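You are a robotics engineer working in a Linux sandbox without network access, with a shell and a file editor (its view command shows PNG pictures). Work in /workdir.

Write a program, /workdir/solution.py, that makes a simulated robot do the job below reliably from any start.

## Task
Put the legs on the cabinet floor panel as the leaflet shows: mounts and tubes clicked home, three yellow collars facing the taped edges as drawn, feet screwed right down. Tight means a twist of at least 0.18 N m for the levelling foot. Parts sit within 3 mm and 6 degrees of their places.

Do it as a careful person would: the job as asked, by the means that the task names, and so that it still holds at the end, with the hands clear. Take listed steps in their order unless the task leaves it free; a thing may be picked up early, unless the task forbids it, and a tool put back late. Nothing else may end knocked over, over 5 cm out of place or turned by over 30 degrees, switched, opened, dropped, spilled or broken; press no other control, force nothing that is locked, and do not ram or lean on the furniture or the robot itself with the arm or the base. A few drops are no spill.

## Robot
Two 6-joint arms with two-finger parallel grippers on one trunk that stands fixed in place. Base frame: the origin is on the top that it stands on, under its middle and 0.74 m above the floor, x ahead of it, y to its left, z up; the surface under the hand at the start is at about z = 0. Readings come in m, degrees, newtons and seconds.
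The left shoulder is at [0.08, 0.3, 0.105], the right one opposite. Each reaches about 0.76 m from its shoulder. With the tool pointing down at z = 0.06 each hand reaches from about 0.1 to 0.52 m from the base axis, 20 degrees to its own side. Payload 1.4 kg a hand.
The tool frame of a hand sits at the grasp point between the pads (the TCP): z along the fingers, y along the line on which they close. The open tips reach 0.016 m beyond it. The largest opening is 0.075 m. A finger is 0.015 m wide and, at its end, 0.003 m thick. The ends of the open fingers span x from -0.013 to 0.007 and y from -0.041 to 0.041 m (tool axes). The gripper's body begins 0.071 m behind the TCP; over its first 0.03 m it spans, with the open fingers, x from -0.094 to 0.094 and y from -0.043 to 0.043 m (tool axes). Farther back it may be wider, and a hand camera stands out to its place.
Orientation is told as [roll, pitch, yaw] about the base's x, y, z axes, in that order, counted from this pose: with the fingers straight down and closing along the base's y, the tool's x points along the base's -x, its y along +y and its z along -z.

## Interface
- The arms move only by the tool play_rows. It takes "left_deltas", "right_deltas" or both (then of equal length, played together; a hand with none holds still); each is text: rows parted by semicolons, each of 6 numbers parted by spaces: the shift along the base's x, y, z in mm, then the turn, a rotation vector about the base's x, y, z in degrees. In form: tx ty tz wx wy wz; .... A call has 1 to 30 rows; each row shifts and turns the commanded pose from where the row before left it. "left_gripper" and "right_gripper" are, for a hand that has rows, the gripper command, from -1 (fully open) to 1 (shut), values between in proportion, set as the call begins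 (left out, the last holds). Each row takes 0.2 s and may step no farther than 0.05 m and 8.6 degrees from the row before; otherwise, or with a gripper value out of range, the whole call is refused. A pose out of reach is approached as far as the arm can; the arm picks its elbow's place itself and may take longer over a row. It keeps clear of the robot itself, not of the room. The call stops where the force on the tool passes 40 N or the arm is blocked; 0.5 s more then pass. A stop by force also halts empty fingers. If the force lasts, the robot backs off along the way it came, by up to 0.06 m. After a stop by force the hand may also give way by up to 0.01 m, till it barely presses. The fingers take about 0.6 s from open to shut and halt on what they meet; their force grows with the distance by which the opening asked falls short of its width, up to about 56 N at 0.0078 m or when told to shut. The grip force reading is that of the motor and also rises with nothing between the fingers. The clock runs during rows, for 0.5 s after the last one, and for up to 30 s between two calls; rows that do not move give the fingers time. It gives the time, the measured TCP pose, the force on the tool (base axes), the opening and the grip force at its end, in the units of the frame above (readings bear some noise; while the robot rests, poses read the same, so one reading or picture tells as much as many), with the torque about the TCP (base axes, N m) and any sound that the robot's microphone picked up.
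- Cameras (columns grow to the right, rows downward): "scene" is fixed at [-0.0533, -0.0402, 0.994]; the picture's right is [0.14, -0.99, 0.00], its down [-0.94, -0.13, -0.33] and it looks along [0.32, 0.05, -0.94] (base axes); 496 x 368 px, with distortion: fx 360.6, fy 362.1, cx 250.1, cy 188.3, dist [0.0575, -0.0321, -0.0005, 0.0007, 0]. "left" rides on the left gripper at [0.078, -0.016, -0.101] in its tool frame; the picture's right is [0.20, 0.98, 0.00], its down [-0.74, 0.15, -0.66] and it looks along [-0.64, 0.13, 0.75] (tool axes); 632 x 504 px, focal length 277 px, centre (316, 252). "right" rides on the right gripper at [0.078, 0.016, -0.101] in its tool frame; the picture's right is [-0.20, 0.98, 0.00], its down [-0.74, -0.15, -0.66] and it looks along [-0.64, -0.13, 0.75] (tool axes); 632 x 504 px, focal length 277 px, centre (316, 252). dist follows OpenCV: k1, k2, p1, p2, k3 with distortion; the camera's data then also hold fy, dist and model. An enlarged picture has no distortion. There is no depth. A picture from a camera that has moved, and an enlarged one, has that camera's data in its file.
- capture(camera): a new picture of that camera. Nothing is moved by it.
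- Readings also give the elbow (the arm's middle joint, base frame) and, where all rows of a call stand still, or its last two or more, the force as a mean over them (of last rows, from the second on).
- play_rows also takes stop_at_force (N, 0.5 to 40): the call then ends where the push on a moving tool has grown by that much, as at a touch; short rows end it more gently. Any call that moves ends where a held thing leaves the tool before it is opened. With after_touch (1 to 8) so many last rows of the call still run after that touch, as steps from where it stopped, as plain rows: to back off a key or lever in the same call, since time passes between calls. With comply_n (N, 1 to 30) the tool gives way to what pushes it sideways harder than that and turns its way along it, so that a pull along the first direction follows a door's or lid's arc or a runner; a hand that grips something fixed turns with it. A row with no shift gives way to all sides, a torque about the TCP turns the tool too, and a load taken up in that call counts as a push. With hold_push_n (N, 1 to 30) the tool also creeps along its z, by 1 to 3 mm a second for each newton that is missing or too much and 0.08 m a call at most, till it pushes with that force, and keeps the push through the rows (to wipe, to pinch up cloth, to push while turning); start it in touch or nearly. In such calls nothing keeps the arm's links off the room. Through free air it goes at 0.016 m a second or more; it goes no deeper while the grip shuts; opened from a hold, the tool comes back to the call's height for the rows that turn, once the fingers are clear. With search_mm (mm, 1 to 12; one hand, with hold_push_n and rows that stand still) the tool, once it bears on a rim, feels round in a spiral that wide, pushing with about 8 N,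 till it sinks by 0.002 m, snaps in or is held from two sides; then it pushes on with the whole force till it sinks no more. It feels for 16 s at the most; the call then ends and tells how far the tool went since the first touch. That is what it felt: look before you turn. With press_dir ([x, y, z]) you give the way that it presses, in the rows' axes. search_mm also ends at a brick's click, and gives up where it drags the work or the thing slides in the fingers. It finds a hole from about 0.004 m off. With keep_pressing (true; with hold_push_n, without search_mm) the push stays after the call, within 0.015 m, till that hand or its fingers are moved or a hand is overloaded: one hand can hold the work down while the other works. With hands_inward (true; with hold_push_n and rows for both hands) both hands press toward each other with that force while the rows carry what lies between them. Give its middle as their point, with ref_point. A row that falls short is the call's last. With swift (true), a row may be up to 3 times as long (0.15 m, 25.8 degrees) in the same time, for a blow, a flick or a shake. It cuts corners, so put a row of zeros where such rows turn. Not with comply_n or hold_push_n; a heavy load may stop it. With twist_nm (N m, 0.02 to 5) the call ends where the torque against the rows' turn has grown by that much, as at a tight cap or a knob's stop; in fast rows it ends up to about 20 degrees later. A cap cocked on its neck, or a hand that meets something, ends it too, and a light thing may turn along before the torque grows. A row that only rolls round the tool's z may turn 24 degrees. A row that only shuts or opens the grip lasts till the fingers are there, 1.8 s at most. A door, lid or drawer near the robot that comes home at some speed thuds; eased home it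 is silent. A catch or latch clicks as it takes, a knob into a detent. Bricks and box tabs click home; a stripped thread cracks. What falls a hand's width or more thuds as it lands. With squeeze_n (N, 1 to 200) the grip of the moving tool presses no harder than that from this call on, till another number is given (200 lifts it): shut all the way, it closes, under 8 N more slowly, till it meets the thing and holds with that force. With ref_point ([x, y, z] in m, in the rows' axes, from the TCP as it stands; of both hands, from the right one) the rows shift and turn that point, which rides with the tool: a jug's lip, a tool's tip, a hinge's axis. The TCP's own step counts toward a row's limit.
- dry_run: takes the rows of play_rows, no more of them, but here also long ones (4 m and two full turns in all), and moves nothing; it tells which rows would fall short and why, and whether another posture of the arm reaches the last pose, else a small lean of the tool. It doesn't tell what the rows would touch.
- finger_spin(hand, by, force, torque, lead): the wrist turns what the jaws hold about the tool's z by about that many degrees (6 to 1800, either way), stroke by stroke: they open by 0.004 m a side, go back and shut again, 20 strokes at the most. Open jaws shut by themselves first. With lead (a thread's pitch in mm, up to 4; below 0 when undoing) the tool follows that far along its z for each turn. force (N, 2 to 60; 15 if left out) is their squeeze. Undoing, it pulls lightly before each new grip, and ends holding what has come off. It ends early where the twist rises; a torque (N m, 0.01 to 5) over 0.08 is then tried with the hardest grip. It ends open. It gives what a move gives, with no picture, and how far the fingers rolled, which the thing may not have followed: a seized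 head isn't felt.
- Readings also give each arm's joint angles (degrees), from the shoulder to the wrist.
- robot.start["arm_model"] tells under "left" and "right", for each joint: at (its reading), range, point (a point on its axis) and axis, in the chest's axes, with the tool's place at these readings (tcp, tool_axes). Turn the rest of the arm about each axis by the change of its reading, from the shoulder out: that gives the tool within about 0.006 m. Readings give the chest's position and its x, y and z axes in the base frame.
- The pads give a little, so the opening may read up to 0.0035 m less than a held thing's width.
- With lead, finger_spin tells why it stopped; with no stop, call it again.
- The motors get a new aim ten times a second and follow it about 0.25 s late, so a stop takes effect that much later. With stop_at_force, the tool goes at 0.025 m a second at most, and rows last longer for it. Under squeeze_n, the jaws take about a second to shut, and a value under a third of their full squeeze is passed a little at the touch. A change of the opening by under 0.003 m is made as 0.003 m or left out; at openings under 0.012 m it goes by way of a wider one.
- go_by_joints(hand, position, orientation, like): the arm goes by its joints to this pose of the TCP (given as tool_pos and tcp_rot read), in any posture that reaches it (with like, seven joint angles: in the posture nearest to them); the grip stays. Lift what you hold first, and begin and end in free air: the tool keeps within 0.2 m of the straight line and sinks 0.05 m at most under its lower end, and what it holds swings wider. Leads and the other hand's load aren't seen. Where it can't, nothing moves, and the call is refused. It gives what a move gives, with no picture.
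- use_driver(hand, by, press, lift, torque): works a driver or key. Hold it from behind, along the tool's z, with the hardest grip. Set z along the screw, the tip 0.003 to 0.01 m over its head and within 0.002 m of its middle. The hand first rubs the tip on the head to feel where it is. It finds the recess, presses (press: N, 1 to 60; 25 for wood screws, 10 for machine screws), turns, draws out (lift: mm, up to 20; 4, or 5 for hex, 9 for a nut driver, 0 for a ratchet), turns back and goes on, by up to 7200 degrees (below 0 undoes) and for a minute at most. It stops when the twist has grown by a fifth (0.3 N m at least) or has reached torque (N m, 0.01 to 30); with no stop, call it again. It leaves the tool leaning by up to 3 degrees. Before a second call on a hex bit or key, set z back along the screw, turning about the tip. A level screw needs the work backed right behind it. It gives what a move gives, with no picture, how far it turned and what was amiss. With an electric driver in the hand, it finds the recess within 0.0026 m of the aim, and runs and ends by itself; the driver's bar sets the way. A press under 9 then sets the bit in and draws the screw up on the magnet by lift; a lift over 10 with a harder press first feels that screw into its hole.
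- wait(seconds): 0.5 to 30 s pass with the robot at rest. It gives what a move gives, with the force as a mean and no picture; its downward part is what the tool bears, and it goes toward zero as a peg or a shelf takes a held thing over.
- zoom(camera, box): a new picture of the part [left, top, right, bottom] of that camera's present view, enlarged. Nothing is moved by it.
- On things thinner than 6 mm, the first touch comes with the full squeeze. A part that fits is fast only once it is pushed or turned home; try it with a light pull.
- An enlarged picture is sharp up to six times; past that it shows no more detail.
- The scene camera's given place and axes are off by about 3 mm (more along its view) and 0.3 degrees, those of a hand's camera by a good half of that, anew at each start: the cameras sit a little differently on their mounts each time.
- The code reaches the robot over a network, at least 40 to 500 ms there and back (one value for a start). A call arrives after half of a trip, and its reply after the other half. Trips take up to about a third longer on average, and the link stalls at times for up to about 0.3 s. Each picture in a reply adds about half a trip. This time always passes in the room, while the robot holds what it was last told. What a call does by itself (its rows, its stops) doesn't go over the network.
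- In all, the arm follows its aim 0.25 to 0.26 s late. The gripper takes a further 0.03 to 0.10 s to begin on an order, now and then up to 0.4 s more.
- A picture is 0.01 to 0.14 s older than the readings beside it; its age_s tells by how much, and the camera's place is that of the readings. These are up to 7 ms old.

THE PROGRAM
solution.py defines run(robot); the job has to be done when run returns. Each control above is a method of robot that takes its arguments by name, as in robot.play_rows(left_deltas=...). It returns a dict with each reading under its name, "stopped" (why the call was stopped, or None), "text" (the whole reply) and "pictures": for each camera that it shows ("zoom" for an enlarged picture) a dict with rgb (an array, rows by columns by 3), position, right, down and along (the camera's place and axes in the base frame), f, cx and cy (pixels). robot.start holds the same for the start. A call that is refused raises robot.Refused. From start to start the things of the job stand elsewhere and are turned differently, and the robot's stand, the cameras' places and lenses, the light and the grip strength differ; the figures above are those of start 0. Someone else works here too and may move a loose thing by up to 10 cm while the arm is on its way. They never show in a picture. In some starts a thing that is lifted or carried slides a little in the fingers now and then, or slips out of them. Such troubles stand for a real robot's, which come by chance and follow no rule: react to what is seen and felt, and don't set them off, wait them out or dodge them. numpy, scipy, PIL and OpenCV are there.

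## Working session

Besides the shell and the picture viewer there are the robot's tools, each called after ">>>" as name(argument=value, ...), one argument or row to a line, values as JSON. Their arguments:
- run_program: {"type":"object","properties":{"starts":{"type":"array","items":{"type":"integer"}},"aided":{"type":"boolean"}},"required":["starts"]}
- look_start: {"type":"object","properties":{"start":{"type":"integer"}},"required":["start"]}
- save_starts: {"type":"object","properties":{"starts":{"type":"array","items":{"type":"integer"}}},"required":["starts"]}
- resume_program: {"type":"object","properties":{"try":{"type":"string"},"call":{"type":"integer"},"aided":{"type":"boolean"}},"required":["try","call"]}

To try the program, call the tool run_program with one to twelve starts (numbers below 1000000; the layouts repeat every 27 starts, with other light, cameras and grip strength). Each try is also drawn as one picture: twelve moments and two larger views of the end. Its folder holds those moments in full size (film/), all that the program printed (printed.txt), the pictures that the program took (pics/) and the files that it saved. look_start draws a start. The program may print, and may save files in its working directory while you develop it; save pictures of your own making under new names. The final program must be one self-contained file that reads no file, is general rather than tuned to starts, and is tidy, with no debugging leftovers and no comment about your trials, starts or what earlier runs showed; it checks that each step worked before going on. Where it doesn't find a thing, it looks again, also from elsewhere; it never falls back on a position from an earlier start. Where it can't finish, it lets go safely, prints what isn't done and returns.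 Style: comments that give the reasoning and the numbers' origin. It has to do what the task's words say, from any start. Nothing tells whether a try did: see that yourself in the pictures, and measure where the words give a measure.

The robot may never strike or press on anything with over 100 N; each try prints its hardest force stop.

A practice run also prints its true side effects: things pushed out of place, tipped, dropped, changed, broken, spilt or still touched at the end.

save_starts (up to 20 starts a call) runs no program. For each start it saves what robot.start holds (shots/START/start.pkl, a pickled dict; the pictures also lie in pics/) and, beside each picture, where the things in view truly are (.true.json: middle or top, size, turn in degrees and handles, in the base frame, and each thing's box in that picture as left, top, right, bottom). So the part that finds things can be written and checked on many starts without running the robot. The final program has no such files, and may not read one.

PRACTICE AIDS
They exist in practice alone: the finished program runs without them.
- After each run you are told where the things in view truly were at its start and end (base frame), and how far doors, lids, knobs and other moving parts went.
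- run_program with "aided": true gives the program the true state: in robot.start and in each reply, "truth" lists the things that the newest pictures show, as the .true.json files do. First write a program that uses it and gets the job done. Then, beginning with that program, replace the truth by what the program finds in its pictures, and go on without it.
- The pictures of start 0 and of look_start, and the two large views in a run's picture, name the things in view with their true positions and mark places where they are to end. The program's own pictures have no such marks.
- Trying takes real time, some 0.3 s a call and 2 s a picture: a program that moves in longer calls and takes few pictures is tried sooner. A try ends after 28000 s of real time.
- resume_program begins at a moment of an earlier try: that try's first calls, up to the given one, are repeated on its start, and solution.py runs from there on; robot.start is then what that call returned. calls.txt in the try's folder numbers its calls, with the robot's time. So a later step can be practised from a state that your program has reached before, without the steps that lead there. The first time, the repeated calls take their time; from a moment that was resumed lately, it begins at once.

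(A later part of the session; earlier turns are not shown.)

```bash
cd /workdir && cat dev/i_job.py
```

```text
TALLEST = 0.11    # a tube, with a little to spare
# Looks at the panel's holes: m back and aside from its middle, height, turn and lean. They
# spread as widely as the work on the panel does, so that the fitted errors hold there.
CALIBRATION_LOOKS = [(0.06, 0, 0.2, 0, 16), (0.08, 0.06, 0.17, -35, 10), (0.02, 0.09, 0.19, -55, 25), (0, 0, 0.22, 0, 25),
                     (0.03, -0.09, 0.19, 55, 25), (0.08, -0.06, 0.17, 35, 10), (0.12, 0, 0.15, 0, 0), (0.05, 0, 0.15, 0, 30)]
# Looks round the table (the TCP's azimuth, outward, and distance from the arm's stand; the tool's
# turn), chosen so that the cameras' fields cover each side twice. The second round is for when
# something is still missing, and asks less of a find.
SURVEY_ROUNDS = [(1.25, [(-75, 0.21, 60), (-30, 0.25, 60), (-15, 0.21, 60), (-15, 0.21, 0), (0, 0.21, -60)]),
                 (1.08, [(-30, 0.25, -90), (-30, 0.25, -60), (0, 0.25, -60), (-5, 0.38, 0), (-35, 0.4, 0),
                         (-15, 0.25, 30), (0, 0.21, 60)])]
# Aims (mm, along and across the camera's view) for a part that is to drop in. The view is
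# least sure along itself, and the chamfers take up a good millimetre.
AIMS = [(0, 0), (1.5, 0), (-1.5, 0), (0, 0), (0, 1.5), (0, -1.5), (3, 0), (-3, 0), (0, 0), (2, 2), (-2, -2), (2, -2), (-2, 2)]
PITCH, THREAD = 0.003, 0.009    # the foot's thread is right-handed and three turns long
FREE_TURN = 1048    # degrees that a foot runs freely; it begins to bind at 1066 and stops at 1080
# 3 N sideways at a leg's top can lever its mount out of the catch, and a hard grip passes the
# wrist's friction on to it. So a foot is turned with a light squeeze (N), under a steadying push (N).
LIGHT, FIRM, STEADYING = 9, 18, 8    # pads carry a twist of about 0.04 N m for each newton of squeeze
MOST_STEPS, MOST_TROUBLES, MOST_PLANS = 90, 12, 40    # the job takes about 30 steps
SWINGS = (20, 30, 40, 50, 60, 70)    # degrees to either side that a stroke on a foot may take


class Job:
    def __init__(self, robot):
        self.link = Link(robot)
        self.arms = [Arm(self.link, side, robot.start) for side in ("left", "right")]
        self.whole_scene, self.scene_fix = View(robot.start["pictures"]["scene"]), Pose()
        self.bench = Bench(flat_pose(0.32, 0.09, PANEL_TOP))
        self.bench.clutter += TALLEST
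        self.turned = [0.0] * 4    # the degrees by which each foot has been screwed in
        self.tight, self.aligned = set(), set()    # legs whose foot is tight, whose collar was seen to be right
        self.prepared, self.last_leg = False, 0
        self.stance = None    # (arm's side, tool pose) that is being gone for
        self.doubts = set()

    # Getting about

    def travel(self, arm, goal, gap=None):
        """Go up, across and down to a pose; the fingers take the gap on the way across."""
        points, lowest = hand_points(arm, max(arm.gap, gap or 0)), 0.17    # an empty hand passes over everything
        if arm.part:
            points, lowest = np.vstack([points, arm.hold(np.vstack(SHAPES[arm.part.kind])[::3])]), min(arm.pose.p[2], goal.p[2])
        route = self.bench.route(arm, goal, points, self.bench.posts(arm.part), lowest)
        if route is None:
            raise Trouble("there is no clear way")
        rise, across, fall = route
        arm.follow(rise)
        arm.follow(across, gap)
        if fall:
            arm.settle(arm.kin.true_pose(across[-1]), 0.004)
            arm.follow(fall)

    def park(self, arm):
        """Up and to its own side, but not beyond the mat, where other things stand."""
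        pose = tool_pose((0.27, 0.33 * arm.outward, 0.23), 8 * arm.outward, 22)
        if norm(arm.pose.p - pose.p) > 0.04:
            self.travel(arm, pose)

    def take_turn(self, arm):
        for other in self.arms:
            if other is not arm:
                self.park(other)

    def gets_to(self, arm, pose, rise):
        """Make room for an arm and ask the robot whether it can take a stance; if not, plans leave that out."""
        self.take_turn(arm)
        if arm.would_reach(pose, rise):
            return True
        self.bench.setbacks.append((arm.side, pose, 30.0))
        return False

    # Looking

    def scene(self, points):
        view = View(self.link.enlarged("scene", self.whole_scene, points, 0.17), self.scene_fix)
        view.hidden = cover(view, [solid for arm in self.arms for solid in arm.links()], 3)
        return view

    def look(self, arm, points=None):
        view = arm.look(points)
        view.hidden |= cover(view, [solid for other in self.arms if other is not arm for solid in other.links()], 3)
        return view

    def find_panel(self):
        """The panel as the scene camera first shows it fixes the frame that all else is measured in."""
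        for reach in (0.21, 0.3, 0.4):
            guess = self.bench.panel
            panel = panel_in(self.scene(guess(reach / 0.133 * PANEL_SHAPE)), guess)
            if panel is not None:
                view = self.scene(panel(PANEL_SHAPE))
                panel = vote_for_panel(view, panel, 0.02, np.arange(-3, 3.1, 0.5))
                match = panel and match_holes(view, panel, 0.02)
                if match:
                    self.bench.panel, self.scene_fix = panel, match[0] * view.given.inv()
                    return
        raise Trouble("the panel isn't to be seen")

    def find_panel_again(self):
        """Look for the panel, with all that is fitted to it, up to 0.12 m from where it was."""
        panel, pieces = self.bench.panel, self.bench.pieces()
        view = self.scene(panel(2 * PANEL_SHAPE))
        steps = np.arange(-0.12, 0.121, 0.006)
        twists = np.array([[x, y, 0, 0, 0, turn] for x in steps for y in steps for turn in np.radians(range(-30, 31, 3))])
        outlines = visible_outlines(view, pieces, panel, np.zeros_like(view.hidden))
        score = np.concatenate([sweep_outline(outlines, panel, some, 0.005) for some in np.array_split(twists, 20)])
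        for start in (panel, panel.nudged(twists[score.argmax()])):
            freedom = freedom_about(start, start, (2, 2, 0.01), (0.01, 0.01, 1))
            pose, share, _ = fit_outline([view], pieces, start, freedom, (), (0, 1, 5), 0.0006)
            log('   panel again', pose.p * 1000, round(pose.yaw, 1), round(share, 2))
            if share > 0.55:
                self.bench.panel = flat_pose(*pose.p[:2], PANEL_TOP, pose.yaw)
                return

    def calibrate(self, arm):
        """Learn an arm's errors from pictures of the panel's holes; returns those pictures."""
        panel, taken, shots = self.bench.panel, [], []
        azimuth = arm.azimuth(panel.p)
        farther = 0.6 * max(norm((panel.p - arm.kin.base)[:2]) - 0.42, 0)

        def add_shot(view, q, direction, reach):
            view.pose = arm.kin.correction(q, direction) * view.given * arm.kin.camera_seat()
            match = match_holes(view, panel, reach)
            if match:
                shots.append((q, direction, view.given, *match))

        for back, aside, height, turn, lean in CALIBRATION_LOOKS:
            point = panel.p + about_z(azimuth) @ [-back - farther, aside, height - PANEL_TOP]
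            arm.follow(arm.between(arm.posture(), arm.within_reach(tool_pose(point, azimuth + turn, lean))))
            taken.append((self.look(arm), arm.q, arm.direction))
            add_shot(*taken[-1], 0.06)
            if len(shots) == 1:
                arm.kin.calibrate(shots)
                arm.note(arm.reply)
        # With the errors roughly known, the holes are found in the pictures that failed at first.
        for _ in range(2):
            if shots:
                misfits = arm.kin.calibrate(shots)
            shots.clear()
            for shot in taken:
                add_shot(*shot, 0.03)
        if len(shots) < 4:
            raise Trouble(f"the {arm.side} camera doesn't make out the holes")
        arm.note(arm.reply)
        log('cal', arm.side, misfits, arm.kin.errors[22:25] * 1000)
        save('shots' + arm.side, None, shots=[(q, d, g.p, g.R, s.p, s.R, w) for q, d, g, s, w in shots])
        return [view for view, _, _ in taken]

    def survey(self, views=()):
        """Find the loose parts and map what else is on the table."""
        bench, views, known = self.bench, list(views), self.bench.loose
        wanted, fitted = [kind for kind in HANDLING for _ in bench.open_legs(kind)], solids_of(bench.fitted_parts())
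        halves = {arm: bench.panel(prism(rectangle(-260, 280, -40 * arm.outward, 420 * arm.outward), 0, 50)) for arm in self.arms}
        for least, looks in SURVEY_ROUNDS:
            for arm in self.arms:
                self.take_turn(arm)
                views.append(self.scene(halves[arm]))
                for azimuth, distance, turn in looks:
                    point = arm.kin.base * [1, 1, 0] + about_z(azimuth * arm.outward) @ [distance, 0, 0.19]
                    self.travel(arm, tool_pose(point, (azimuth + turn) * arm.outward, 0), FULL_GAP)
                    views.append(self.look(arm))
                    if (azimuth, distance, turn) == looks[0]:    # the arm now hides other things
                        views.append(self.scene(halves[arm]))
            bench.edge = max(bench.edge, table_edge(views))
            bench.loose = find_parts(views, wanted, bench.panel, fitted, least)
            log('survey', len(bench.loose), len(wanted), bench.edge, [(p.kind[0], *np.round(p.pose.p * 1000).astype(int).tolist()) for p in bench.loose])
            # A part that doesn't show up again is still there unless a picture shows its place empty.
            for part in known:
                if (sum(other.kind == part.kind for other in bench.loose) < wanted.count(part.kind)
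                        and all(norm(part.pose.p - other.pose.p) > 0.038 for other in bench.loose)
                        and not any(is_gone(view, part, fitted + solids_of(bench.loose)) for view in views)):
                    bench.loose.append(part)
                    log('   kept', part.kind, 1000 * part.pose.p)
            if len(bench.loose) == len(wanted):
                break
        save_all('survey', views)
        bench.clutter = clutter_heights(views, solids_of(bench.loose) + [bench.panel(PANEL_SHAPE)])

    def sight_panel(self, arm, leg):
        """The panel's pose as this hand sees it near a leg, and the picture.

        What is left of the arm's errors goes into this pose, and so cancels in the next short move."""
        bench, view = self.bench, self.look(arm)
        others = solids_of(bench.loose)
        for spread in (2.0, 5.0):
            freedom = freedom_about(bench.panel, bench.seat("mount", leg), (spread, spread, 1), (0.15, 0.15, 0.4 * spread))
            pose, share, length = fit_outline([view], bench.pieces(), bench.panel, freedom, others, (0, 1, 5), 0.0003)
            log('   panel', round(share, 2), round(length, 2), 1000 * (pose(LEG_PLACES[leg]) - bench.panel(LEG_PLACES[leg])), round(pose.yaw - bench.panel.yaw, 2))
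            save('panel', view, fits=[(solids, pose) for _, solids in bench.pieces()])
            if share > 0.5 and length > 0.15:
                bench.panel = flat_pose(*pose.p[:2], PANEL_TOP, pose.yaw)
                return pose, view
        raise Moved("the panel isn't where it was")

    def sight_held(self, arm):
        """Measure how the part lies in the fingers; it may have slid."""
        part = arm.part
        view = self.look(arm, np.vstack(part.solids()))
        # Against a background of its own colour a part has no edge.
        alike = solids_of(other for other in self.bench.fitted_parts() + self.bench.loose
                          if other is not part and COLOURS[other.kind] == COLOURS[part.kind])
        fits = []
        for spread in (1.5, 4.5):
            freedom = freedom_about(part.pose, arm.pose, (spread, 1.2, spread), (0.7, 1.7 * spread, 0))
            freedom[5] = np.r_[0, 0, 0, part.pose.R[:, 2] * np.radians(2 * spread)]
            sweep = (0, 2, 4, 5) if part.kind == "collar" else (0, 1, 2, 4)
            fits.append(fit_outline([view], part.pieces(), part.pose, freedom, alike, sweep))
            if fits[-1][1] > 0.75:
                break
        pose, share, length = max(fits, key=lambda fit: fit[1])
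        log('   held', round(share, 2), round(length, 2), 1000 * (pose.p - part.pose.p) @ arm.pose.R, np.degrees(part.pose.twist_to(pose)[3:]) @ arm.pose.R, 'y', round(1000 * (arm.pose.inv() * pose)([0, 0, HANDLING[part.kind].grasp])[1], 2))
        save('held', view, fits=[(SHAPES[part.kind], pose)])
        if share < 0.4:
            raise Trouble(f"the {part.kind} can't be made out in the fingers")
        if share > 0.8:    # the part's axis marks the middle between the pads
            beside = (arm.pose.inv() * pose)([0, 0, HANDLING[part.kind].grasp])[1]
            arm.kin.jaws = arm.kin.jaws.shifted([0, 0.5 * np.clip(beside, -0.003, 0.003), 0])
            arm.note(arm.reply)
        part.pose, arm.hold = pose, arm.pose.inv() * pose

    def sight_loose(self, arm, part):
        """Measure a part from close by, and see that the others are still in their places."""
        bench, view = self.bench, self.look(arm)
        everything = bench.loose + bench.fitted_parts()
        others = solids_of(other for other in everything if other is not part)
        freedom = freedom_about(part.pose, part.pose, (3.5, 3.5, 1.5), (0.3, 0.3, 5))
        pose, share, length = fit_outline([view], part.pieces(), part.pose, freedom, others, (0, 1, 5), 0.0002)
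        log('   loose', round(share, 2), round(length, 2), 1000 * (pose.p - part.pose.p), round(pose.yaw - part.pose.yaw, 1))
        save('loose', view, fits=[(SHAPES[part.kind], pose)])
        if share < 0.45 or length < 0.05 or is_gone(view, Part(part.kind, pose), others):
            bench.loose.remove(part)
            raise Moved(f"a {part.kind} isn't where it was")
        part.pose = pose
        for picture in (view, self.scene(np.array([other.pose.p for other in everything] + list(bench.panel(PANEL_SHAPE))))):
            for other in bench.loose:
                if other is not part and is_gone(picture, other, solids_of(rest for rest in everything if rest is not other)):
                    save('gone', picture, fits=[(SHAPES[other.kind], other.pose)])
                    bench.loose.remove(other)
                    raise Moved(f"a {other.kind} isn't where it was")

    # Handling

    def pick(self, arm, part, grasp):
        handling, self.stance = HANDLING[part.kind], (arm.side, part.pose * grasp)
        self.travel(arm, (part.pose * grasp).raised(HOVER), handling.opening)
        for _ in range(3):
            arm.settle((part.pose * grasp).raised(HOVER), 0.003)
            before = part.pose
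            self.sight_loose(arm, part)
            if norm(part.pose.p - before.p) < 0.006:
                break
        target = part.pose * grasp
        arm.settle(target.raised(HOVER - 0.008), 0.0015)
        arm.line(target, 0.008)
< truncated lines 257-361 >
...)])
        if share > 0.55:
            bench.fitted[leg][kind] = panel.inv() * pose
        return panel * bench.panel.inv(), share

    def reach_round(self, kind, leg, swings=(0,)):
        """Bring open fingers down round a fitted part; returns the arm, the grasp and the swing."""
        arm, grasp, swing = self.stance_at(kind, leg, swings)
        if kind == "tube":    # above a collar
            grasp = grasp.raised(0.01)
        self.last_leg, self.stance = leg, (arm.side, self.bench.upright(kind, leg) * grasp)
        self.aligned.discard(leg)
        self.travel(arm, (self.bench.upright(kind, leg) * grasp).raised(0.028), HANDLING[kind].opening)
        seen, share = self.sight_fitted(arm, kind, leg)
        if share < 0.2:
            raise Trouble(f"a fitted {kind} isn't in its place")
        target = seen * self.bench.upright(kind, leg) * grasp
        arm.settle(target.raised(0.024), 0.0015)
        arm.line(target, 0.008)
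        return arm, grasp, swing

    def take_hold(self, arm, kind, leg, grasp, squeeze=200):
        """Shut the fingers on a fitted part without pushing it sideways; returns a point on its axis.

        The picture is taken in the very posture of the grip, where the arm's errors cancel best."""
        pose = self.sight_fitted(arm, kind, leg)[0] * self.bench.upright(kind, leg) * grasp
        for _ in range(6):
            if abs((pose.p - arm.pose.p) @ pose.R[:, 1]) < 0.0005 and arm.miss(pose) < 0.0025:
                break
            arm.settle(pose, 0.0005, 1)
        log('   aimed', _, 1000 * (arm.pose.p - pose.p) @ pose.R)
        arm.grip(0, squeeze)
        log('   hold', 1000 * (arm.pose.p - pose.p) @ pose.R, arm.gap, arm.force)
        if abs(arm.gap - HANDLING[kind].width) > 0.004:
            raise Trouble(f"the fingers missed a fitted {kind}")
        return pose.p

    def grip_foot(self, arm, leg, grasp, turn):
        """Turn the open fingers round a foot by some degrees from a grasp, grip it there and steady the leg."""
        grasp = flat_pose(0, 0, 0, turn) * grasp
        start = self.bench.upright("foot", leg) * grasp
        arm.orbit(arm.pose.p, wrap(start.yaw - arm.pose.yaw), arm.pose.p[2] - start.p[2])
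        axis = self.take_hold(arm, "foot", leg, grasp, LIGHT if self.turned[leg] < FREE_TURN else FIRM)
        arm.bear(axis, STEADYING)
        return axis

    def turn_foot(self, arm, leg, axis, degrees, **options):
        """Screw a gripped foot in (or out, below 0); False if twist_nm ended it."""
        bench, yaw = self.bench, arm.pose.yaw
        free = arm.orbit(axis, -degrees, PITCH * degrees / 360, **options)
        turned = wrap(yaw - arm.pose.yaw - degrees) + degrees
        self.turned[leg] = max(self.turned[leg] + turned, 0.0)
        height = bench.height("foot", leg)
        bench.fitted[leg]["foot"] = bench.fitted[leg]["foot"].raised(np.clip(height - PITCH * turned / 360, 0, THREAD) - height)
        log('      turn', round(turned, 1), round(self.turned[leg]), free, arm.force, arm.torque, 1000 * (arm.pose.p - axis), self.link.clicks)
        return free

    def release_foot(self, arm):
        """Open as the push is taken off: sooner the hand would drop, later the leg would stand unsteadied."""
        arm.bear(arm.pose.p, 0.0, HANDLING["foot"].opening)

    def stroke(self, arm, leg, axis, room):
        """Turn a gripped foot by up to room degrees; True once it is tight.

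        A stop by twist takes the steadying push off with a jerk, so the turns are counted and the
        last of them made in small steps. The stop only guards against a wrong count."""
        start, left = self.turned[leg], FREE_TURN - self.turned[leg]
        if not -55 < left <= 0 and not self.turn_foot(arm, leg, axis, min(left + 5, room) if left > 0 else room, twist_nm=0.24):
            room, start, self.turned[leg] = room - (self.turned[leg] - start), FREE_TURN + 5, FREE_TURN + 5
            arm.bear(axis, STEADYING)
        # The wrist adds 0.17 N m for each degree that the foot doesn't follow. Binding takes 0.3 N m.
        for _ in range(50):
            if not -55 < FREE_TURN - self.turned[leg] <= 0 or self.turned[leg] - start > room + 3:
                break
            self.turn_foot(arm, leg, axis, 1.3, squeeze_n=FIRM)
            if arm.torque[2] > 0.42:
                return True
        return False

    def screw(self, leg):
        """Screw a foot down by strokes round its axis, and tighten it."""
        arm, grasp, swing = self.reach_round("foot", leg, SWINGS)
        for _ in range(900 // swing):    # five turns
            tight = self.stroke(arm, leg, self.grip_foot(arm, leg, grasp, swing), 2 * swing)
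            self.release_foot(arm)
            if self.link.clicks < self.clicks_due():
                return
            if tight:
                self.sight_fitted(arm, "foot", leg)
                if self.bench.height("foot", leg) < 0.0025:
                    self.tight.add(leg)
                    return
                break
        self.unscrew(leg)
        raise Trouble("a foot didn't go right down")

    def unscrew(self, leg):
        """Screw a foot out and stand it on the table."""
        bench = self.bench
        arm, grasp, swing = self.reach_round("foot", leg, SWINGS)
        self.tight.discard(leg)
        if self.turned[leg] < 30:    # it won't turn back from the very start of its thread
            self.turn_foot(arm, leg, self.grip_foot(arm, leg, grasp, swing), 2 * swing, twist_nm=0.24)
            self.release_foot(arm)
        # Half a turn more than it went in makes sure that the thread is free.
        for _ in range(int((self.turned[leg] + 180) / (2 * swing)) + 1):
            self.turn_foot(arm, leg, self.grip_foot(arm, leg, grasp, -swing), -2 * swing, twist_nm=0.9)
            self.release_foot(arm)
        # Drawn out while it turns, it doesn't drag the leg along.
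        axis = self.grip_foot(arm, leg, grasp, -swing)
        foot = Part("foot", arm.pose * (flat_pose(0, 0, 0, -swing) * grasp).inv())
        arm.bear(axis, 0.0)
        arm.hold = arm.pose.inv() * foot.pose
        arm.orbit(axis, 2 * swing, -0.024)
        arm.part, foot.pose = foot, arm.pose * arm.hold
        del bench.fitted[leg]["foot"]
        bench.loose.append(foot)
        self.put_back(arm)

    def press_leg(self, leg):
        """Press a leg home again. Through a foot the catch doesn't take, so that comes off first."""
        fitted = self.bench.fitted[leg]
        if "foot" in fitted:
            self.unscrew(leg)
        kind = "tube" if "tube" in fitted else "mount"
        arm, grasp, _ = self.reach_round(kind, leg)
        arm.press(self.take_hold(arm, kind, leg, grasp), lambda: self.link.clicks >= self.clicks_due())
        arm.grip(HANDLING[kind].opening)
        for name in fitted:
            fitted[name] = fitted[name].raised(-self.bench.height(name, leg))

    def secure(self):
        """Press legs until as many catches have been heard to take as there are."""
        for leg in sorted(range(4), key=lambda leg: (leg != self.last_leg, "foot" in self.bench.fitted[leg])):
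            if self.link.clicks < self.clicks_due() and self.bench.fitted[leg]:
                self.press_leg(leg)
        if self.link.clicks < self.clicks_due():
            self.doubts.add("a mount or tube wasn't heard to click home")
        self.link.clicks = self.clicks_due()

    def collar_error(self, leg):
        """Look at a collar from up to three sides; the degrees by which it is turned from its place."""
        bench, errors = self.bench, []
        seat = bench.seat("collar", leg)
        arm = min(self.arms, key=lambda arm: norm(seat.p - arm.kin.base))
        self.take_turn(arm)
        for turn in (-40, 0, 40):
            azimuth = arm.azimuth(seat.p) + turn * arm.outward
            self.travel(arm, tool_pose(seat.p * [1, 1, 0] + about_z(azimuth) @ [-0.03, 0, 0.18], azimuth, 20), FULL_GAP)
            if self.sight_fitted(arm, "collar", leg)[1] > 0.55:
                errors.append(wrap(bench.fitted[leg]["collar"].yaw - COLLAR_YAWS[leg]))
                if abs(errors[0]) < 2:
                    break
        if not errors:
            raise Trouble("a fitted collar can't be made out")
        return np.median(errors)

    def align(self, leg):
        """See that a collar is down and faces its edge, and set it right if it doesn't.

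        Of the 6 degrees allowed, 2 go to the measurement; less still before the foot is in the way."""
        bench, error = self.bench, self.collar_error(leg)
        log('   collar', leg, round(error, 1), round(1000 * bench.height("collar", leg), 1))
        if abs(error) < (4.5 if "foot" in bench.fitted[leg] else 3) and bench.height("collar", leg) < 0.0028:
            self.aligned.add(leg)
            return
        if "foot" in bench.fitted[leg]:
            self.unscrew(leg)
        bench.fitted[leg]["collar"] = flat_pose(*bench.fitted[leg]["collar"].p, COLLAR_YAWS[leg] + error)
        arm, grasp, _ = self.reach_round("collar", leg)
        axis = self.take_hold(arm, "collar", leg, grasp, 20)
        arm.press(axis, lambda: arm.force[2] > 5)
        error = (error + wrap(bench.fitted[leg]["collar"].yaw - COLLAR_YAWS[leg])) / 2
        arm.orbit(axis, -np.clip(error, -30, 30))
        arm.grip(HANDLING["collar"].opening)
        bench.fitted[leg]["collar"] = (bench.panel.inv() * bench.seat("collar", leg)
                                       * flat_pose(0, 0, 0, error - np.clip(error, -30, 30)))

    # The job

    def carry(self, kind):
        """Fit a part of a kind, or else bring one to where it can be fitted from."""
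        for _ in range(MOST_PLANS):
            move = self.bench.next_move(self.arms, kind)
            if move is None or (self.gets_to(move.arm, move.part.pose * move.grasp, HOVER)
                                and self.gets_to(move.arm, move.goal * move.grasp, HANDLING[kind].entry + 0.012)):
                break
            move = None
        if move is None:
            raise Trouble(f"there is no {kind} within reach")
        log('MOVE', kind, move.leg, move.arm.side, round(move.cost, 1), 1000 * move.part.pose.p, 'lean', round(np.degrees(np.arccos(-move.grasp.R[2, 2]))), 't', move.arm.reply['time'], 'plans', _)
        self.pick(move.arm, move.part, move.grasp)
        if move.leg is None:
            self.set_down(move.arm, move.goal)
        else:
            self.fit(move.arm, move.leg, move.goal)

    def wanting(self):
        """What is still to be done, in the leaflet's order: (what is wrong, the remedy, its arguments)."""
        bench = self.bench
        jobs = [("a catch is open", self.secure, ())] if self.link.clicks < self.clicks_due() else []
        for kind in HANDLING:
            if kind == "foot":
                jobs += [("a foot isn't tight", self.screw, (leg,)) for leg in range(4)
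                         if "foot" in bench.fitted[leg] and leg not in self.tight]
                jobs += [("a collar isn't checked", self.align, (leg,)) for leg in COLLAR_YAWS
                         if "collar" in bench.fitted[leg] and leg not in self.aligned]
            jobs += [(f"a {kind} isn't fitted", self.carry, (kind,)) for _ in bench.open_legs(kind)]
        return jobs

    def put_back(self, arm):
        """Stand the held part wherever that is easiest."""
        part, bench = arm.part, self.bench
        points, posts = hand_points(arm, HANDLING[part.kind].opening), bench.posts(part)
        poses = [flat_pose(*place, yaw) for place in bench.resting_places(part) if place[2] < 0.02 for yaw in range(0, 360, 15)]
        costs = [bench.stance_cost(arm, pose * arm.hold.inv(), 0.025, points, posts) + bench.regret(arm, pose * arm.hold.inv())
                 for pose in poses]
        self.set_down(arm, poses[int(np.argmin(costs))])

    def free_hands(self):
        for arm in self.arms:
            arm.bear(arm.pose.p, 0.0)
            if arm.part and arm.gap < HANDLING[arm.part.kind].width - 0.012:
                self.bench.loose.remove(arm.part)
                arm.part = None
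            if not arm.part:
                arm.grip(arm.opening)
            self.park(arm)

    def recover(self):
        """Free the hands and look the table over again."""
        self.free_hands()
        self.find_panel_again()
        for arm in self.arms:
            if arm.part:
                self.put_back(arm)
        self.survey()

    def prepare(self):
        """Find the panel, learn the arms' errors from it, and find the parts."""
        for arm in self.arms:
            if arm.pose.p[2] < 0.15:    # the hands start low among the parts
                arm.line(tool_pose(arm.pose.p + [-0.03, 0, 0.06], 0, 15))
            arm.kin.errors = arm.kin.ERROR_MEAN.copy()
            arm.note(arm.reply)
            self.park(arm)
        self.find_panel()
        views, panel = [], self.bench.panel
        for arm in self.arms:
            views += self.calibrate(arm)
            self.park(arm)
        self.find_panel_again()
        if norm(self.bench.panel.p - panel.p) > 0.004:
            raise Trouble("the panel was moved")
        self.bench.panel = panel
        self.survey(views)
        self.prepared = True

    def work(self):
        """Take the next wanting step until none is left; after a trouble, look again first."""
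        shaken, troubles = False, 0
        for _ in range(MOST_STEPS):
            checkpoint(self)
            self.stance = None
            try:
                if not self.prepared:
                    self.prepare()
                elif shaken:
                    self.recover()
                shaken = False
                if not self.wanting():
                    return
                _, remedy, arguments = self.wanting()[0]
                self.bench.worked_out.clear()
                remedy(*arguments)
            except Trouble as trouble:
                print(f"Looking again: {trouble}.")
                log('TROUBLE', trouble)
                if self.stance and not isinstance(trouble, Moved):
                    self.bench.setbacks.append((*self.stance, 15.0))
                shaken, troubles = True, troubles + 1
                if troubles > MOST_TROUBLES:
                    return

    def finish(self):
        """Put down what is held, take the hands clear and tell how the job stands."""
        for arm in self.arms:
            steps = [lambda: arm.part and self.put_back(arm)] * 2 + [lambda: arm.part and arm.sink(0.25)]
            for step in steps + [lambda: self.let_go(arm) if arm.part else arm.grip(arm.opening), lambda: self.park(arm)]:
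                with contextlib.suppress(Trouble):
                    step()
        faults = sorted(self.doubts | {fault for fault, _, _ in self.wanting()})
        print(f"Not done: {'; '.join(faults)}." if faults else "Done: four legs are clicked home, with their collars and tight feet.")


def run(robot):
    job = Job(robot)
    job.work()
    job.finish()
```

```bash
cd /workdir && sed -n 255,365p dev/i_job.py
```

```text
        arm.settle(target.raised(HOVER - 0.008), 0.0015)
        arm.line(target, 0.008)
        arm.settle(target, 0.0012, 3)
        # The fingers centre it between them.
        hold = arm.pose.inv() * part.pose
        arm.grip(0)
        log('   grip', arm.gap, arm.force, 1000 * arm.pose.twist_to(target)[:3])
        if abs(arm.gap - handling.width) > 0.004:
            raise Trouble(f"the fingers missed a {part.kind}")
        arm.part, arm.hold = part, hold.shifted([0, -hold(grasp.p)[1], 0])

    def let_go(self, arm):
        opening, arm.part = HANDLING[arm.part.kind].opening, None
        arm.grip(opening)

    def set_down(self, arm, pose):
        """Stand the held part on the table or the panel."""
        part, self.stance = arm.part, (arm.side, pose * arm.hold.inv())
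        self.travel(arm, (pose * arm.hold.inv()).raised(0.025))
        self.sight_held(arm)
        arm.settle((pose * arm.hold.inv()).raised(0.004), 0.0015)
        arm.sink(0.008)
        self.let_go(arm)
        part.pose = flat_pose(*part.pose.p[:2], pose.p[2], part.pose.yaw)

    def insert(self, arm, leg, goal):
        """Lower the held part into its place until it bears; returns how high (m) it stands above home."""
        part, place = arm.part, self.bench.panel.inv() * goal
        entry, self.stance = HANDLING[part.kind].entry, (arm.side, goal * arm.hold.inv())
        self.travel(arm, (goal * arm.hold.inv()).raised(entry + 0.02))
        for attempt, aim in enumerate(AIMS):
            if aim == (0, 0):
                arm.settle((goal * arm.hold.inv()).raised(entry + 0.012), 0.002)
                self.sight_held(arm)
                goal = self.sight_panel(arm, leg)[0] * place
            aside = about_z(heading(arm.pose.R[:, 1]) - 90) @ np.r_[aim, 0] / 1000
            arm.settle((goal * arm.hold.inv()).shifted(aside).raised(entry + 0.003), 0.0008, 5)
            log('   aim', aim, 1000 * (part.pose.p - goal.p))
            # A thread would jerk a held foot sideways as it takes, so a foot is let go 0.007 m above it.
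            lowest = arm.pose.p[2] - (part.pose.p[2] - goal.p[2]) + THREAD + 0.008
            sunk = arm.sink(entry + 0.003, lowest if part.kind == "foot" else 0.0)
            height = part.pose.p[2] - goal.p[2]
            log('   sunk', round(1000 * sunk), 1000 * (part.pose.p - goal.p), arm.force)
            if height < entry - max(0.0045, 0.25 * entry):
                return height
            arm.shift(sunk)
        raise Trouble(f"a {part.kind} doesn't go in")

    def fit(self, arm, leg, goal):
        """Bring the held part home; a foot is only set on its thread."""
        part, bench = arm.part, self.bench
        place, self.last_leg = bench.panel.inv() * goal, leg
        height = self.insert(arm, leg, goal)
        clicks = max(self.link.clicks, self.clicks_due()) + 1
        # From here on it stays where it is, whatever happens.
        arm.part = None
        bench.loose.remove(part)
        bench.fitted[leg][part.kind] = place.raised(THREAD if part.kind == "foot" else 0)
        self.turned[leg] = 0.0
        if part.kind in ("mount", "tube"):
            arm.press(part.pose.p, lambda: self.link.clicks >= clicks)
        elif part.kind == "collar" and height > 0.002:
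            arm.press(part.pose.p, lambda: arm.force[2] > 8)
        log('   home', round(1000 * ((arm.pose * arm.hold).p - goal.p)[2], 1), arm.force, self.link.clicks)
        arm.grip(HANDLING[part.kind].opening)

    def clicks_due(self):
        return sum(kind in parts for parts in self.bench.fitted for kind in ("mount", "tube"))

    def stance_at(self, kind, leg, swings=(0,)):
        """The best arm and grasp for a fitted part, and which of the swings (degrees both ways) it allows."""
        bench, pose = self.bench, self.bench.upright(kind, leg)
        # Where pressing is the whole purpose, the strongest stance is wanted.
        push = 40 if kind in ("mount", "tube") else HANDLING[kind].push
        for _ in range(MOST_PLANS):
            costs = bench.stances(self.arms, kind, pose, 0.025, bench.posts(but_leg=leg), push) + grasp_costs(kind)
            # A short swing means many grips, and each is a chance to nudge the leg.
            costs = np.array([np.max([np.roll(costs, turn // 10, axis=2) for turn in range(-swing, swing + 1, 10)], axis=0)
                              + 150 / max(swing, 10) for swing in swings])
            if np.isinf(costs.min()):
                break
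            s, a, b, k = np.unravel_index(costs.argmin(), costs.shape)
            log('   stance', self.arms[a].side, LEANS[b], 10 * k, swings[s], round(costs.min(), 1))
            if all(self.gets_to(self.arms[a], pose * grasp_on(kind, 10 * k + turn, LEANS[b]), 0.01) for turn in {-swings[s], swings[s]}):
                return self.arms[a], grasp_on(kind, 10 * k, LEANS[b]), swings[s]
        raise Trouble(f"a {kind} is out of reach")

    def sight_fitted(self, arm, kind, leg):
        """Measure a fitted part's height and turn. Returns the motion that takes things from their
        places on the bench to where this hand sees them, and how much of the part's outline agreed."""
        bench = self.bench
        panel, view = self.sight_panel(arm, leg)
        part = Part(kind, panel * bench.fitted[leg][kind])
        others = solids_of(Part(name, panel * pose) for other, parts in enumerate(bench.fitted) for name, pose in parts.items()
                           if name == "foot" != kind or (COLOURS[name] == COLOURS[kind] and (name, other) != (kind, leg)))
        if kind == "collar":
            others.append((panel * bench.fitted[leg]["tube"])(TUBE_NECK))
        fits = []
        for turn in (0, 35, -35, 70, -70, 105, -105, 140, -140, 180) if kind == "collar" else (0,):
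            start = part.pose * flat_pose(0, 0, 0, turn)
            freedom = freedom_about(start, start, (0.5, 0.5, 3), (0.6, 0.6, 7))
            fits.append(fit_outline([view], part.pieces(), start, freedom, others, (2, 5), 0.0002))
            if fits[0][1] > 0.7:
                break
        pose, share, length = max(fits, key=lambda fit: fit[1])
        log('   fitted', kind, leg, round(share, 2), round(length, 2), 1000 * ((panel.inv() * pose).p - (bench.panel.inv() * bench.seat(kind, leg)).p), round((panel.inv() * pose).yaw, 1))
        save('fitted', view, fits=[(SHAPES[kind], pose)])
        if share > 0.55:
            bench.fitted[leg][kind] = panel.inv() * pose
        return panel * bench.panel.inv(), share
```

```bash
cd /workdir && cat dev/h_plan.py dev/x_dev.py
```

```text
# How each kind is held and where it goes. Lengths in m, from the part's origin or the table.
#   grasp: the TCP's height on the part; the fingertips, 0.016 beyond it, then clear what is below.
#   opening: about 0.01 a side more than its width.   width: what the fingers read on it.
#   period: its symmetry (degrees).   seat: its height when home.
#   entry: how far above home it meets the rim that it goes into.
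#   push: the force (N) that the arm should be good for there; catches take 17 to 28 N.
Handling = collections.namedtuple("Handling", "grasp opening width period seat entry push")
HANDLING = {
    "mount": Handling(0.035, 0.062, 0.0422, 90, 0.009, 0.009, 32),
    "tube": Handling(0.092, 0.054, 0.0343, 10, 0.022, 0.022, 32),
    "collar": Handling(0.0195, 0.062, 0.0415, 360, 0.084, 0.042, 8),
    "foot": Handling(0.036, 0.072, 0.0525, 10, 0.1, 0.026, 16),
}
# As the leaflet draws it: the two collars at the FRONT tape face it, the far one at the END tape faces that.
COLLAR_YAWS = {0: 90.0, 2: 0.0, 3: 0.0}
LEANS, TURNS = (-35, -28, -21, -14, -7, 0, 8, 15, 20, 25, 30, 35, 42, 50), range(0, 360, 10)    # of a grasp, in degrees
HOVER = 0.04      # from this far above its grasp the open fingers clear any part's top
# (x, y, radius, top) of the arms' shoulders, the camera's pole and its foot.
ROBOT_POSTS = [(0.06, 0.3, 0.035, 0.12), (0.06, -0.3, 0.035, 0.12), (0, 0, 0.025, 1.0), (0, 0, 0.048, 0.06)]

Move = collections.namedtuple("Move", "cost arm part grasp goal leg")


def filled(box):
    """Points at most 15 mm apart throughout a solid with two rings of four corners."""
    corners = box[[0, 1, 3, 2, 4, 5, 7, 6]].reshape(2, 2, 2, 3)
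    for axis in range(3):
        low, high = np.take(corners, 0, axis), np.take(corners, 1, axis)
        corners = np.linspace(low, high, int(np.linalg.norm(high - low, axis=-1).max() / 0.015) + 2, axis=axis)
    return corners.reshape(-1, 3)


def hand_points(arm, gap):
    """The fingers, the gripper's body, the wrist and the camera, in the tool's frame."""
    wrist, camera = prism(rectangle(-35, 35, -35, 35), -190, -130), prism(rectangle(-19, 19, -19, 19), -34, 4)
    return np.vstack([filled(box) for box in hand_solids(gap) + [wrist, arm.lens_place(camera)]])


def posts_of(part):
    """Upright cylinders (x, y, radius, top) that hold a part."""
    x, y, _ = part.middle()
    base, top = part.pose.p[2], part.pose.p[2] + HEIGHTS[part.kind]
    return {"mount": [(x, y, 0.036, base + 0.013), (x, y, 0.023, top)], "tube": [(x, y, 0.021, top)],
            "collar": [(x, y, 0.03, top)], "foot": [(x, y, 0.027, top)]}[part.kind]


def shortfall(have, want, unit):
    return (max(want - have, 0.0) / unit) ** 2


class Bench:
    """What is known of the table: the panel, the parts on it and off it, and other things."""

    def __init__(self, panel):
        self.panel = panel
        self.fitted = [{} for _ in LEG_PLACES]    # for each leg, kind: pose in the panel's frame
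        self.loose = []
        self.clutter = np.zeros((len(MAP_X), len(MAP_Y)))
        self.edge = 0.4       # the y at which the table ends on the left; the arm's base plate reaches so far
        self.setbacks = []    # (arm's side, tool pose, cost) of stances that didn't work
        self.worked_out = {}  # the costs of stances, kept for the present step

    def seat(self, kind, leg):
        yaw = COLLAR_YAWS[leg] if kind == "collar" else 0.0
        return self.panel * flat_pose(*LEG_PLACES[leg, :2], HANDLING[kind].seat - PANEL_TOP, yaw)

    def height(self, kind, leg):
        """How far (m) a fitted part stands above its place."""
        return self.fitted[leg][kind].p[2] + PANEL_TOP - HANDLING[kind].seat

    def upright(self, kind, leg):
        """A fitted part's pose, taken to be on the leg's axis; only a collar's turn matters."""
        turn = self.fitted[leg][kind].yaw - COLLAR_YAWS[leg] if kind == "collar" else 0.0
        return self.seat(kind, leg) * flat_pose(0, 0, self.height(kind, leg), turn)

    def open_legs(self, kind):
        return [leg for leg in (COLLAR_YAWS if kind == "collar" else range(4)) if kind not in self.fitted[leg]]

    def fitted_parts(self, but_leg=None):
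        return [Part(kind, self.panel * pose) for leg, parts in enumerate(self.fitted) if leg != but_leg
                for kind, pose in parts.items()]

    def pieces(self):
        """The panel with all that is fitted to it, as pieces in its own frame, from the back to the front."""
        solids = {"black": [], "yellow": []}
        for leg, parts in enumerate(self.fitted):
            if not parts:
                solids["black"] += [prism(circle(1000 * HOLE_RADIUS, *1000 * hole[:2]), 0, 0) for hole in HOLES[4 * leg:4 * leg + 4]]
            for kind, pose in parts.items():    # a mount's pegs are out of sight
                solids[COLOURS[kind]] += [pose(solid) for solid in SHAPES[kind][:2 if kind == "mount" else None]]
        return [("white", [PANEL_FACE])] + [piece for piece in solids.items() if piece[1]]

    def posts(self, but_part=None, but_leg=None):
        parts = [part for part in self.loose if part is not but_part] + self.fitted_parts(but_leg)
        return np.array(ROBOT_POSTS + [post for part in parts for post in posts_of(part)])

    def clearance(self, points, posts, floor_weight=1.0):
        """How far (m) the points stay from what is known, and how far above what may be there."""
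        aside = np.hypot(points[:, 0, None] - posts[:, 0], points[:, 1, None] - posts[:, 1]) - posts[:, 2]
        local = self.panel.inv()(points)
        known = min(np.maximum(aside, points[:, 2, None] - posts[:, 3]).min(), floor_weight * points[:, 2].min(),
                    np.maximum(np.abs(local[:, :2]).max(1) - PANEL_SHAPE.max(), floor_weight * local[:, 2]).min())
        cells = np.clip(np.round((points[:, :2] - [MAP_X[0], MAP_Y[0]]) / CELL).astype(int), 0, np.array(self.clutter.shape) - 1)
        heights = self.clutter[cells[:, 0], cells[:, 1]]
        return known, np.where(heights > 0, points[:, 2] - heights, 1.0).min()

    def side_room(self, arm, q, points):
        """How far (m) an arm and its hand's points stay from what may stand 0.035 m beside the table."""
        tool, _, at = arm.kin.forward(q)
        return self.edge + 0.035 - max(at[2:5, 1].max() + 0.055, tool(points)[:, 1].max())

    def stance_cost(self, arm, pose, rise, points, posts, push=0):
        """How awkward it is to push (N) with the tool at a pose and to work up to rise above it; inf if it can't be."""
        # The top is tried a little farther out, to leave room for corrections.
        top = pose.raised(rise).shifted(about_z(arm.azimuth(pose.p)) @ [0.008, 0, 0])
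        if min(arm.kin.margin(arm.kin.inverse(end)) for end in (top, pose)) < -5:
            return np.inf
        # Heights over the table are known better than distances aside, and a touch there is harmless.
        known, unknown = self.clearance(pose(points), posts, floor_weight=5.0)
        if known < 0.002:
            return np.inf
        low = arm.kin.solve(pose)
        margin = min(arm.kin.margin(low), arm.kin.margin(arm.kin.solve(top)))
        own, room = (arm.own_clearance(low), self.side_room(arm, low, points)) if margin > 2 else (-1.0, -1.0)
        if min(own, room) < 0:
            return np.inf
        # The other arm stands at the mirror image of this one's stand, and the robot keeps the fingers' roots 0.11 m from it.
        other = np.linalg.norm((pose(HAND_BALLS[2:6, :3]) - arm.kin.base * [1, -1, 1])[:, :2], axis=1).min()
        return (shortfall(margin, 10, 6) + shortfall(own, 0.014, 0.005) + shortfall(other, 0.125, 0.02)
                + shortfall(room, 0.03, 0.01) + shortfall(known, 0.013, 0.005) + min(shortfall(unknown, 0.005, 0.01), 8.0)
                + (shortfall(arm.strength(low, pose.p, push), push, push / 5) if push else 0.0))

    def regret(self, arm, pose):
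        """What a stance costs for being like those that didn't work; from 25 on it is ruled out."""
        cost = sum(weight * np.exp(-(norm(pose.twist_to(tried)[3:]) / 0.15) ** 2)
                   for side, tried, weight in self.setbacks if side == arm.side and norm(pose.p - tried.p) < 0.015)
        return cost if cost < 25 else np.inf

    def stances(self, arms, kind, pose, rise, posts, push=0):
        """Costs of holding a part at a pose, by arm, lean and turn on the part."""
        key = (kind, pose.p.tobytes(), pose.R.tobytes(), rise, posts.tobytes(), push)
        if key not in self.worked_out:
            costs = self.worked_out[key] = np.full((len(arms), len(LEANS), len(TURNS)), np.inf)
            for a, arm in enumerate(arms):
                points = hand_points(arm, HANDLING[kind].opening)
                for k, turn in enumerate(TURNS if norm(pose.p - arm.kin.base) < 0.68 else ()):
                    askew = abs(wrap(pose.yaw + turn - arm.azimuth(pose.p)))
                    for b, lean in enumerate(LEANS if askew < 115 else ()):
                        cost = self.stance_cost(arm, pose * grasp_on(kind, turn, lean), rise, points, posts, push)
                        costs[a, b, k] = cost + (lean / 35) ** 2 + (askew / 80) ** 2
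        costs = self.worked_out[key].copy()
        if any(norm((pose.p - tried.p)[:2]) < 0.015 for _, tried, _ in self.setbacks):
            for a, b, k in np.argwhere(np.isfinite(costs)):
                costs[a, b, k] += self.regret(arms[a], pose * grasp_on(kind, TURNS[k], LEANS[b]))
        return costs

    def resting_places(self, part):
        """Where a part could be set down on the way: on the panel between the legs, or on bare mat."""
        places = [self.panel([x, y, 0]) for x in (-0.08, -0.04, 0, 0.04) for y in (-0.08, -0.04, 0, 0.04, 0.08)
                  if min(abs(x), abs(y)) < 0.02]
        places += [self.panel([x, y, -PANEL_TOP]) for x in np.arange(-0.13, 0.1, 0.06) for y in (-0.19, 0.19)]
        places += [self.panel([-0.19, y, -PANEL_TOP]) for y in (-0.1, -0.05, 0, 0.05)] + [part.pose.p]
        ring, posts = np.c_[circle(0.038, count=12), np.full(12, 0.01)], self.posts(part)
        return [place for place in places if min(self.clearance(place + ring, posts, 5.0)) > 0.003]

    def next_move(self, arms, kind):
        """The best move toward fitting the parts of a kind, or None."""
        handling = HANDLING[kind]
        parts, legs = [part for part in self.loose if part.kind == kind], self.open_legs(kind)
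        takes = [self.stances(arms, kind, part.pose, HOVER, self.posts(part)) for part in parts]
        puts = [self.stances(arms, kind, self.seat(kind, leg), handling.entry + 0.012, self.posts(but_leg=leg), handling.push)
                for leg in legs]

        def move(take, put, part, goal, leg):
            cost, (a, b, turn, more) = cheapest(take, put, kind)
            return Move(cost, arms[a], part, grasp_on(kind, turn, LEANS[b]), goal * flat_pose(0, 0, 0, more), leg)

        direct = {(i, j): move(takes[i], puts[j], parts[i], self.seat(kind, leg), leg)
                  for i in range(len(parts)) for j, leg in enumerate(legs)}
        if not direct:
            return None
        # Parts are dealt to legs so that few need a second move, and the easiest goes first.
        count = min(len(parts), len(legs))
        deals = [list(zip(some, order)) for some in itertools.combinations(range(len(parts)), count)
                 for order in itertools.permutations(range(len(legs)), count)]
        deal = min(deals, key=lambda pairs: sum(min(direct[pair].cost, 9.0) for pair in pairs))
        best = min((direct[pair] for pair in deal), key=lambda found: found.cost)
        if best.cost > 5.0:    # else no two moves would be better
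            for i, j in deal:
                for place in self.resting_places(parts[i]):
                    rests = self.stances(arms, kind, Pose(place), HOVER, self.posts(parts[i]))
                    for yaw in range(0, handling.period, 10):
                        rest = np.roll(rests, -yaw // 10, axis=2)
                        first = move(takes[i], rest, parts[i], flat_pose(*place, yaw), None)
                        cost = first.cost + cheapest(rest, puts[j], kind)[0] + 2.0
                        if cost < best.cost:
                            best = first._replace(cost=cost)
                if best.cost < 8.0:
                    break
        return best if np.isfinite(best.cost) else None

    def route(self, arm, goal, points, posts, height):
        """Postures up, across and down to a pose, as near to a height (m) as keeps the arm and the points clear."""
        def column(pose, start):
            postures = [start]
            for above in np.arange(0.02, 0.3 - pose.p[2], 0.02):
                posture = arm.within_reach(pose.raised(above))
                if posture is None:
                    break
                postures.append(posture)
            return postures

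        end = arm.within_reach(goal, 1.0)
        if end is None:
            return None
        up, down, best = column(arm.pose, arm.posture()), column(goal, end), (np.inf, None)
        least_room = min(self.side_room(arm, up[0], points), 0.0) - 0.005
        for level in np.r_[height:0.3:0.02, height - 0.02:0.06:-0.02]:
            rise, fall = (postures[:max(round((level - pose.p[2]) / 0.02), 0) + 1]
                          for postures, pose in ((up, arm.pose), (down, goal)))
            across = arm.between(rise[-1], fall[-1])
            # On the way the arm trails and sags by up to 0.015 m.
            gaps = [self.clearance(arm.kin.true_pose(q)(points), posts) for q in across]
            room = min(self.side_room(arm, q, points) for q in rise + across + fall)
            risk = shortfall(room, 0.025, 0.008) + max(shortfall(known, 0.03, 0.01) + min(shortfall(unknown, 0.02, 0.02), 4)
                                                       for known, unknown in gaps)
            cost = risk + 3 * abs(level - height) + (level < height)
            if cost < best[0] and min(known for known, _ in gaps) > 0 and room > least_room:
                best = (cost, (rise[1:], across, fall[-2::-1] if len(fall) > 1 else []))
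            if risk < 0.05:
                break
        return best[1]


def over_rib(kind, turn):
    """A mount has ribs on its diagonals, up to 0.012 m below its rim."""
    return kind == "mount" and abs(wrap(turn, 90)) > 10


def grasp_on(kind, turn, lean):
    """The tool's pose in the part's frame."""
    return tool_pose((0, 0, HANDLING[kind].grasp + 0.006 * over_rib(kind, turn)), turn, lean)


@functools.lru_cache
def grasp_costs(kind):
    """Costs by lean and turn of the grasp itself: a shallow one over a rib, or fingers near a collar's plate."""
    if kind != "collar":
        return np.array([[2.0 * over_rib(kind, turn) for turn in TURNS] for _ in LEANS])
    costs = np.full((len(LEANS), len(TURNS)), np.inf)
    for (b, lean), (k, turn) in itertools.product(enumerate(LEANS), enumerate(TURNS)):
        # What of the plate stands out beyond the ring must pass before, behind or under the fingers.
        x, y, z = 1000 * grasp_on(kind, turn, lean).inv()(filled(COLLAR_PLATE)).T
        cuts, fronts, backs, _ = FINGER_CUTS.T
        gap = np.max([np.interp(z, cuts, fronts) - x, x - np.interp(z, cuts, backs), z - cuts[-1]], axis=0)[abs(y) > 21].min(initial=20)
        if abs(wrap(turn, 180)) <= 30 and gap > 4:    # turned farther, a pad would meet the ring's gap
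            costs[b, k] = shortfall(gap, 9, 3)
    return costs


def cheapest(take, put, kind):
    """The least cost of one grasp at both ends, and its arm, lean, turn and the part's extra turn."""
    extras, take = range(0, 360, HANDLING[kind].period), take + grasp_costs(kind)
    costs = np.array([take + np.roll(put, -extra // 10, axis=2) for extra in extras])
    e, a, b, k = np.unravel_index(costs.argmin(), costs.shape)
    return costs.min(), (a, b, TURNS[k], extras[e])


import pickle,time,traceback,copy
LOG=open('log.txt','w')
np.set_printoptions(precision=2,suppress=True,linewidth=250)
def log(*a): print(*[round(float(x),4) if isinstance(x,np.floating) else x for x in a],file=LOG,flush=True)
SAVED=[]; CALLS=[0]; POINTS=[]; RESUME=None
def save(name,view,fits=(),**k):
    name=f'{CALLS[0]}{name}'
    if view is None: SAVED.append(dict(name=name,**k)); return
    SAVED.append(dict(name=name,jpg=cv2.imencode('.png',view.rgb)[1],hid=cv2.imencode('.png',view.hidden)[1],f=view.f,cx=view.centre[0],cy=view.centre[1],p=view.pose.p,R=view.pose.R,gp=view.given.p,gR=view.given.R,fits=[(s,P.p,P.R) for s,P in fits],**k))
def save_all(name,views):
    for i,v in enumerate(views): save(f'{name}{i}',v)
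def plain(x):
    if isinstance(x,(Pose,Part,Bench,Kinematics,Arm,View,Job,Link)): return ('@',type(x).__name__,{k:plain(v) for k,v in vars(x).items() if k not in('robot','link','worked_out','reply','shades','masks')})
    if isinstance(x,list): return [plain(v) for v in x]
    if isinstance(x,tuple): return tuple(plain(v) for v in x)
    if isinstance(x,dict): return {k:plain(v) for k,v in x.items()}
    return copy.copy(x)
def unplain(x):
    if isinstance(x,tuple) and len(x)==3 and isinstance(x[0],str) and x[0]=='@':
        o=object.__new__(globals()[x[1]]); vars(o).update({k:unplain(v) for k,v in x[2].items()}); return o
    if isinstance(x,list): return [unplain(v) for v in x]
    if isinstance(x,tuple): return tuple(unplain(v) for v in x)
    if isinstance(x,dict): return {k:unplain(v) for k,v in x.items()}
    return x
def checkpoint(job):
    log('@',CALLS[0],'cpu',round(time.process_time()),'real',round(time.time()-T0)); s=plain(job); s[2]['whole_scene'][2]['rgb']=None
    for a in s[2]['arms']: a[2]['lens'][2]['rgb']=None; a[2]['lens'][2]['hidden']=None
    s[2]['bench'][2]['clutter']=s[2]['bench'][2]['clutter'].astype(np.float16)
    POINTS.append((CALLS[0],s,job.link.clicks)); pickle.dump(POINTS,open('points.pkl','wb'))
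TRUE={}
def truth_log(truth):
    for t in truth:
        if 'panel' in t['name']: TRUE['panel']=flat_pose(*t['centre'][:2],0,t['yaw']+90)
    if 'panel' not in TRUE: return
    for t in truth:
        if t['name'] in('leg mount','leg tube','plinth collar','levelling foot'):
            P=TRUE['panel'].inv()*flat_pose(*t['centre'],t['yaw']+90)
            if 'collar' in t['name']: P=P.shifted(P.R[:,0]*.0067)
            for leg,at in enumerate(LEG_PLACES):
                if norm((P.p-at)[:2])<.004 and 'foot' not in t['name']:
                    now=np.r_[1000*(P.p-at),P.yaw]; k=(t['name'],leg)
                    if k not in TRUE or abs(wrap(now[3]-TRUE[k][3]))>.5: TRUE[k]=now; log('        true',CALLS[0],*k,now)
class Counting:
    def __init__(s,r): s.r=r; s.start=r.start; s.Refused=r.Refused
    def __getattr__(s,n):
        def f(**k):
            r=getattr(s.r,n)(**k); CALLS[0]+=1
            if r.get('truth'): truth_log(r['truth'])
            for key in r:
                if key=='stopped' and r[key] or not(key.startswith(('left_','right_','chest')) or key in('taken','stopped','text','time','stops so far','pictures','truth','arm_model') or 'joints allow' in key or 'times; it' in key or 'stopped in row' in key or 'in reach' in key): log('   !',CALLS[0],key[:150],':',str(r[key])[:200])
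            return r
        return f
T0=time.time(); plain_run=run
def run(robot):
    robot=Counting(robot)
    try:
        if RESUME is None: return plain_run(robot)
        n,s,clicks=[p for p in pickle.load(open(f'/workdir/runs/{RESUME[0]}/points.pkl','rb')) if p[0]==RESUME[1]][-1]
        job=unplain(s); job.link=Link(robot); job.link.clicks=clicks; [vars(job.bench).setdefault(*kv) for kv in dict(setbacks=[],edge=.4,worked_out={}).items()]; [vars(job).setdefault(*kv) for kv in dict(prepared=True,aligned=set(),doubts=set(),turned=[0.]*4,last_leg=0).items()]; CALLS[0]=n
        for a in job.arms: a.link=job.link; vars(a.kin).setdefault('jaws',Pose()); a.wound=0.; vars(a).setdefault('opening',.075); a.note(robot.wait(seconds=.5))
        resumed(job)
    except Exception: log(traceback.format_exc())
    finally: pickle.dump(SAVED,open('views.pkl','wb')); log('end',CALLS[0],'cpu',round(time.process_time()),'real',round(time.time()-T0))
def resumed(job): job.work(); job.finish()
```

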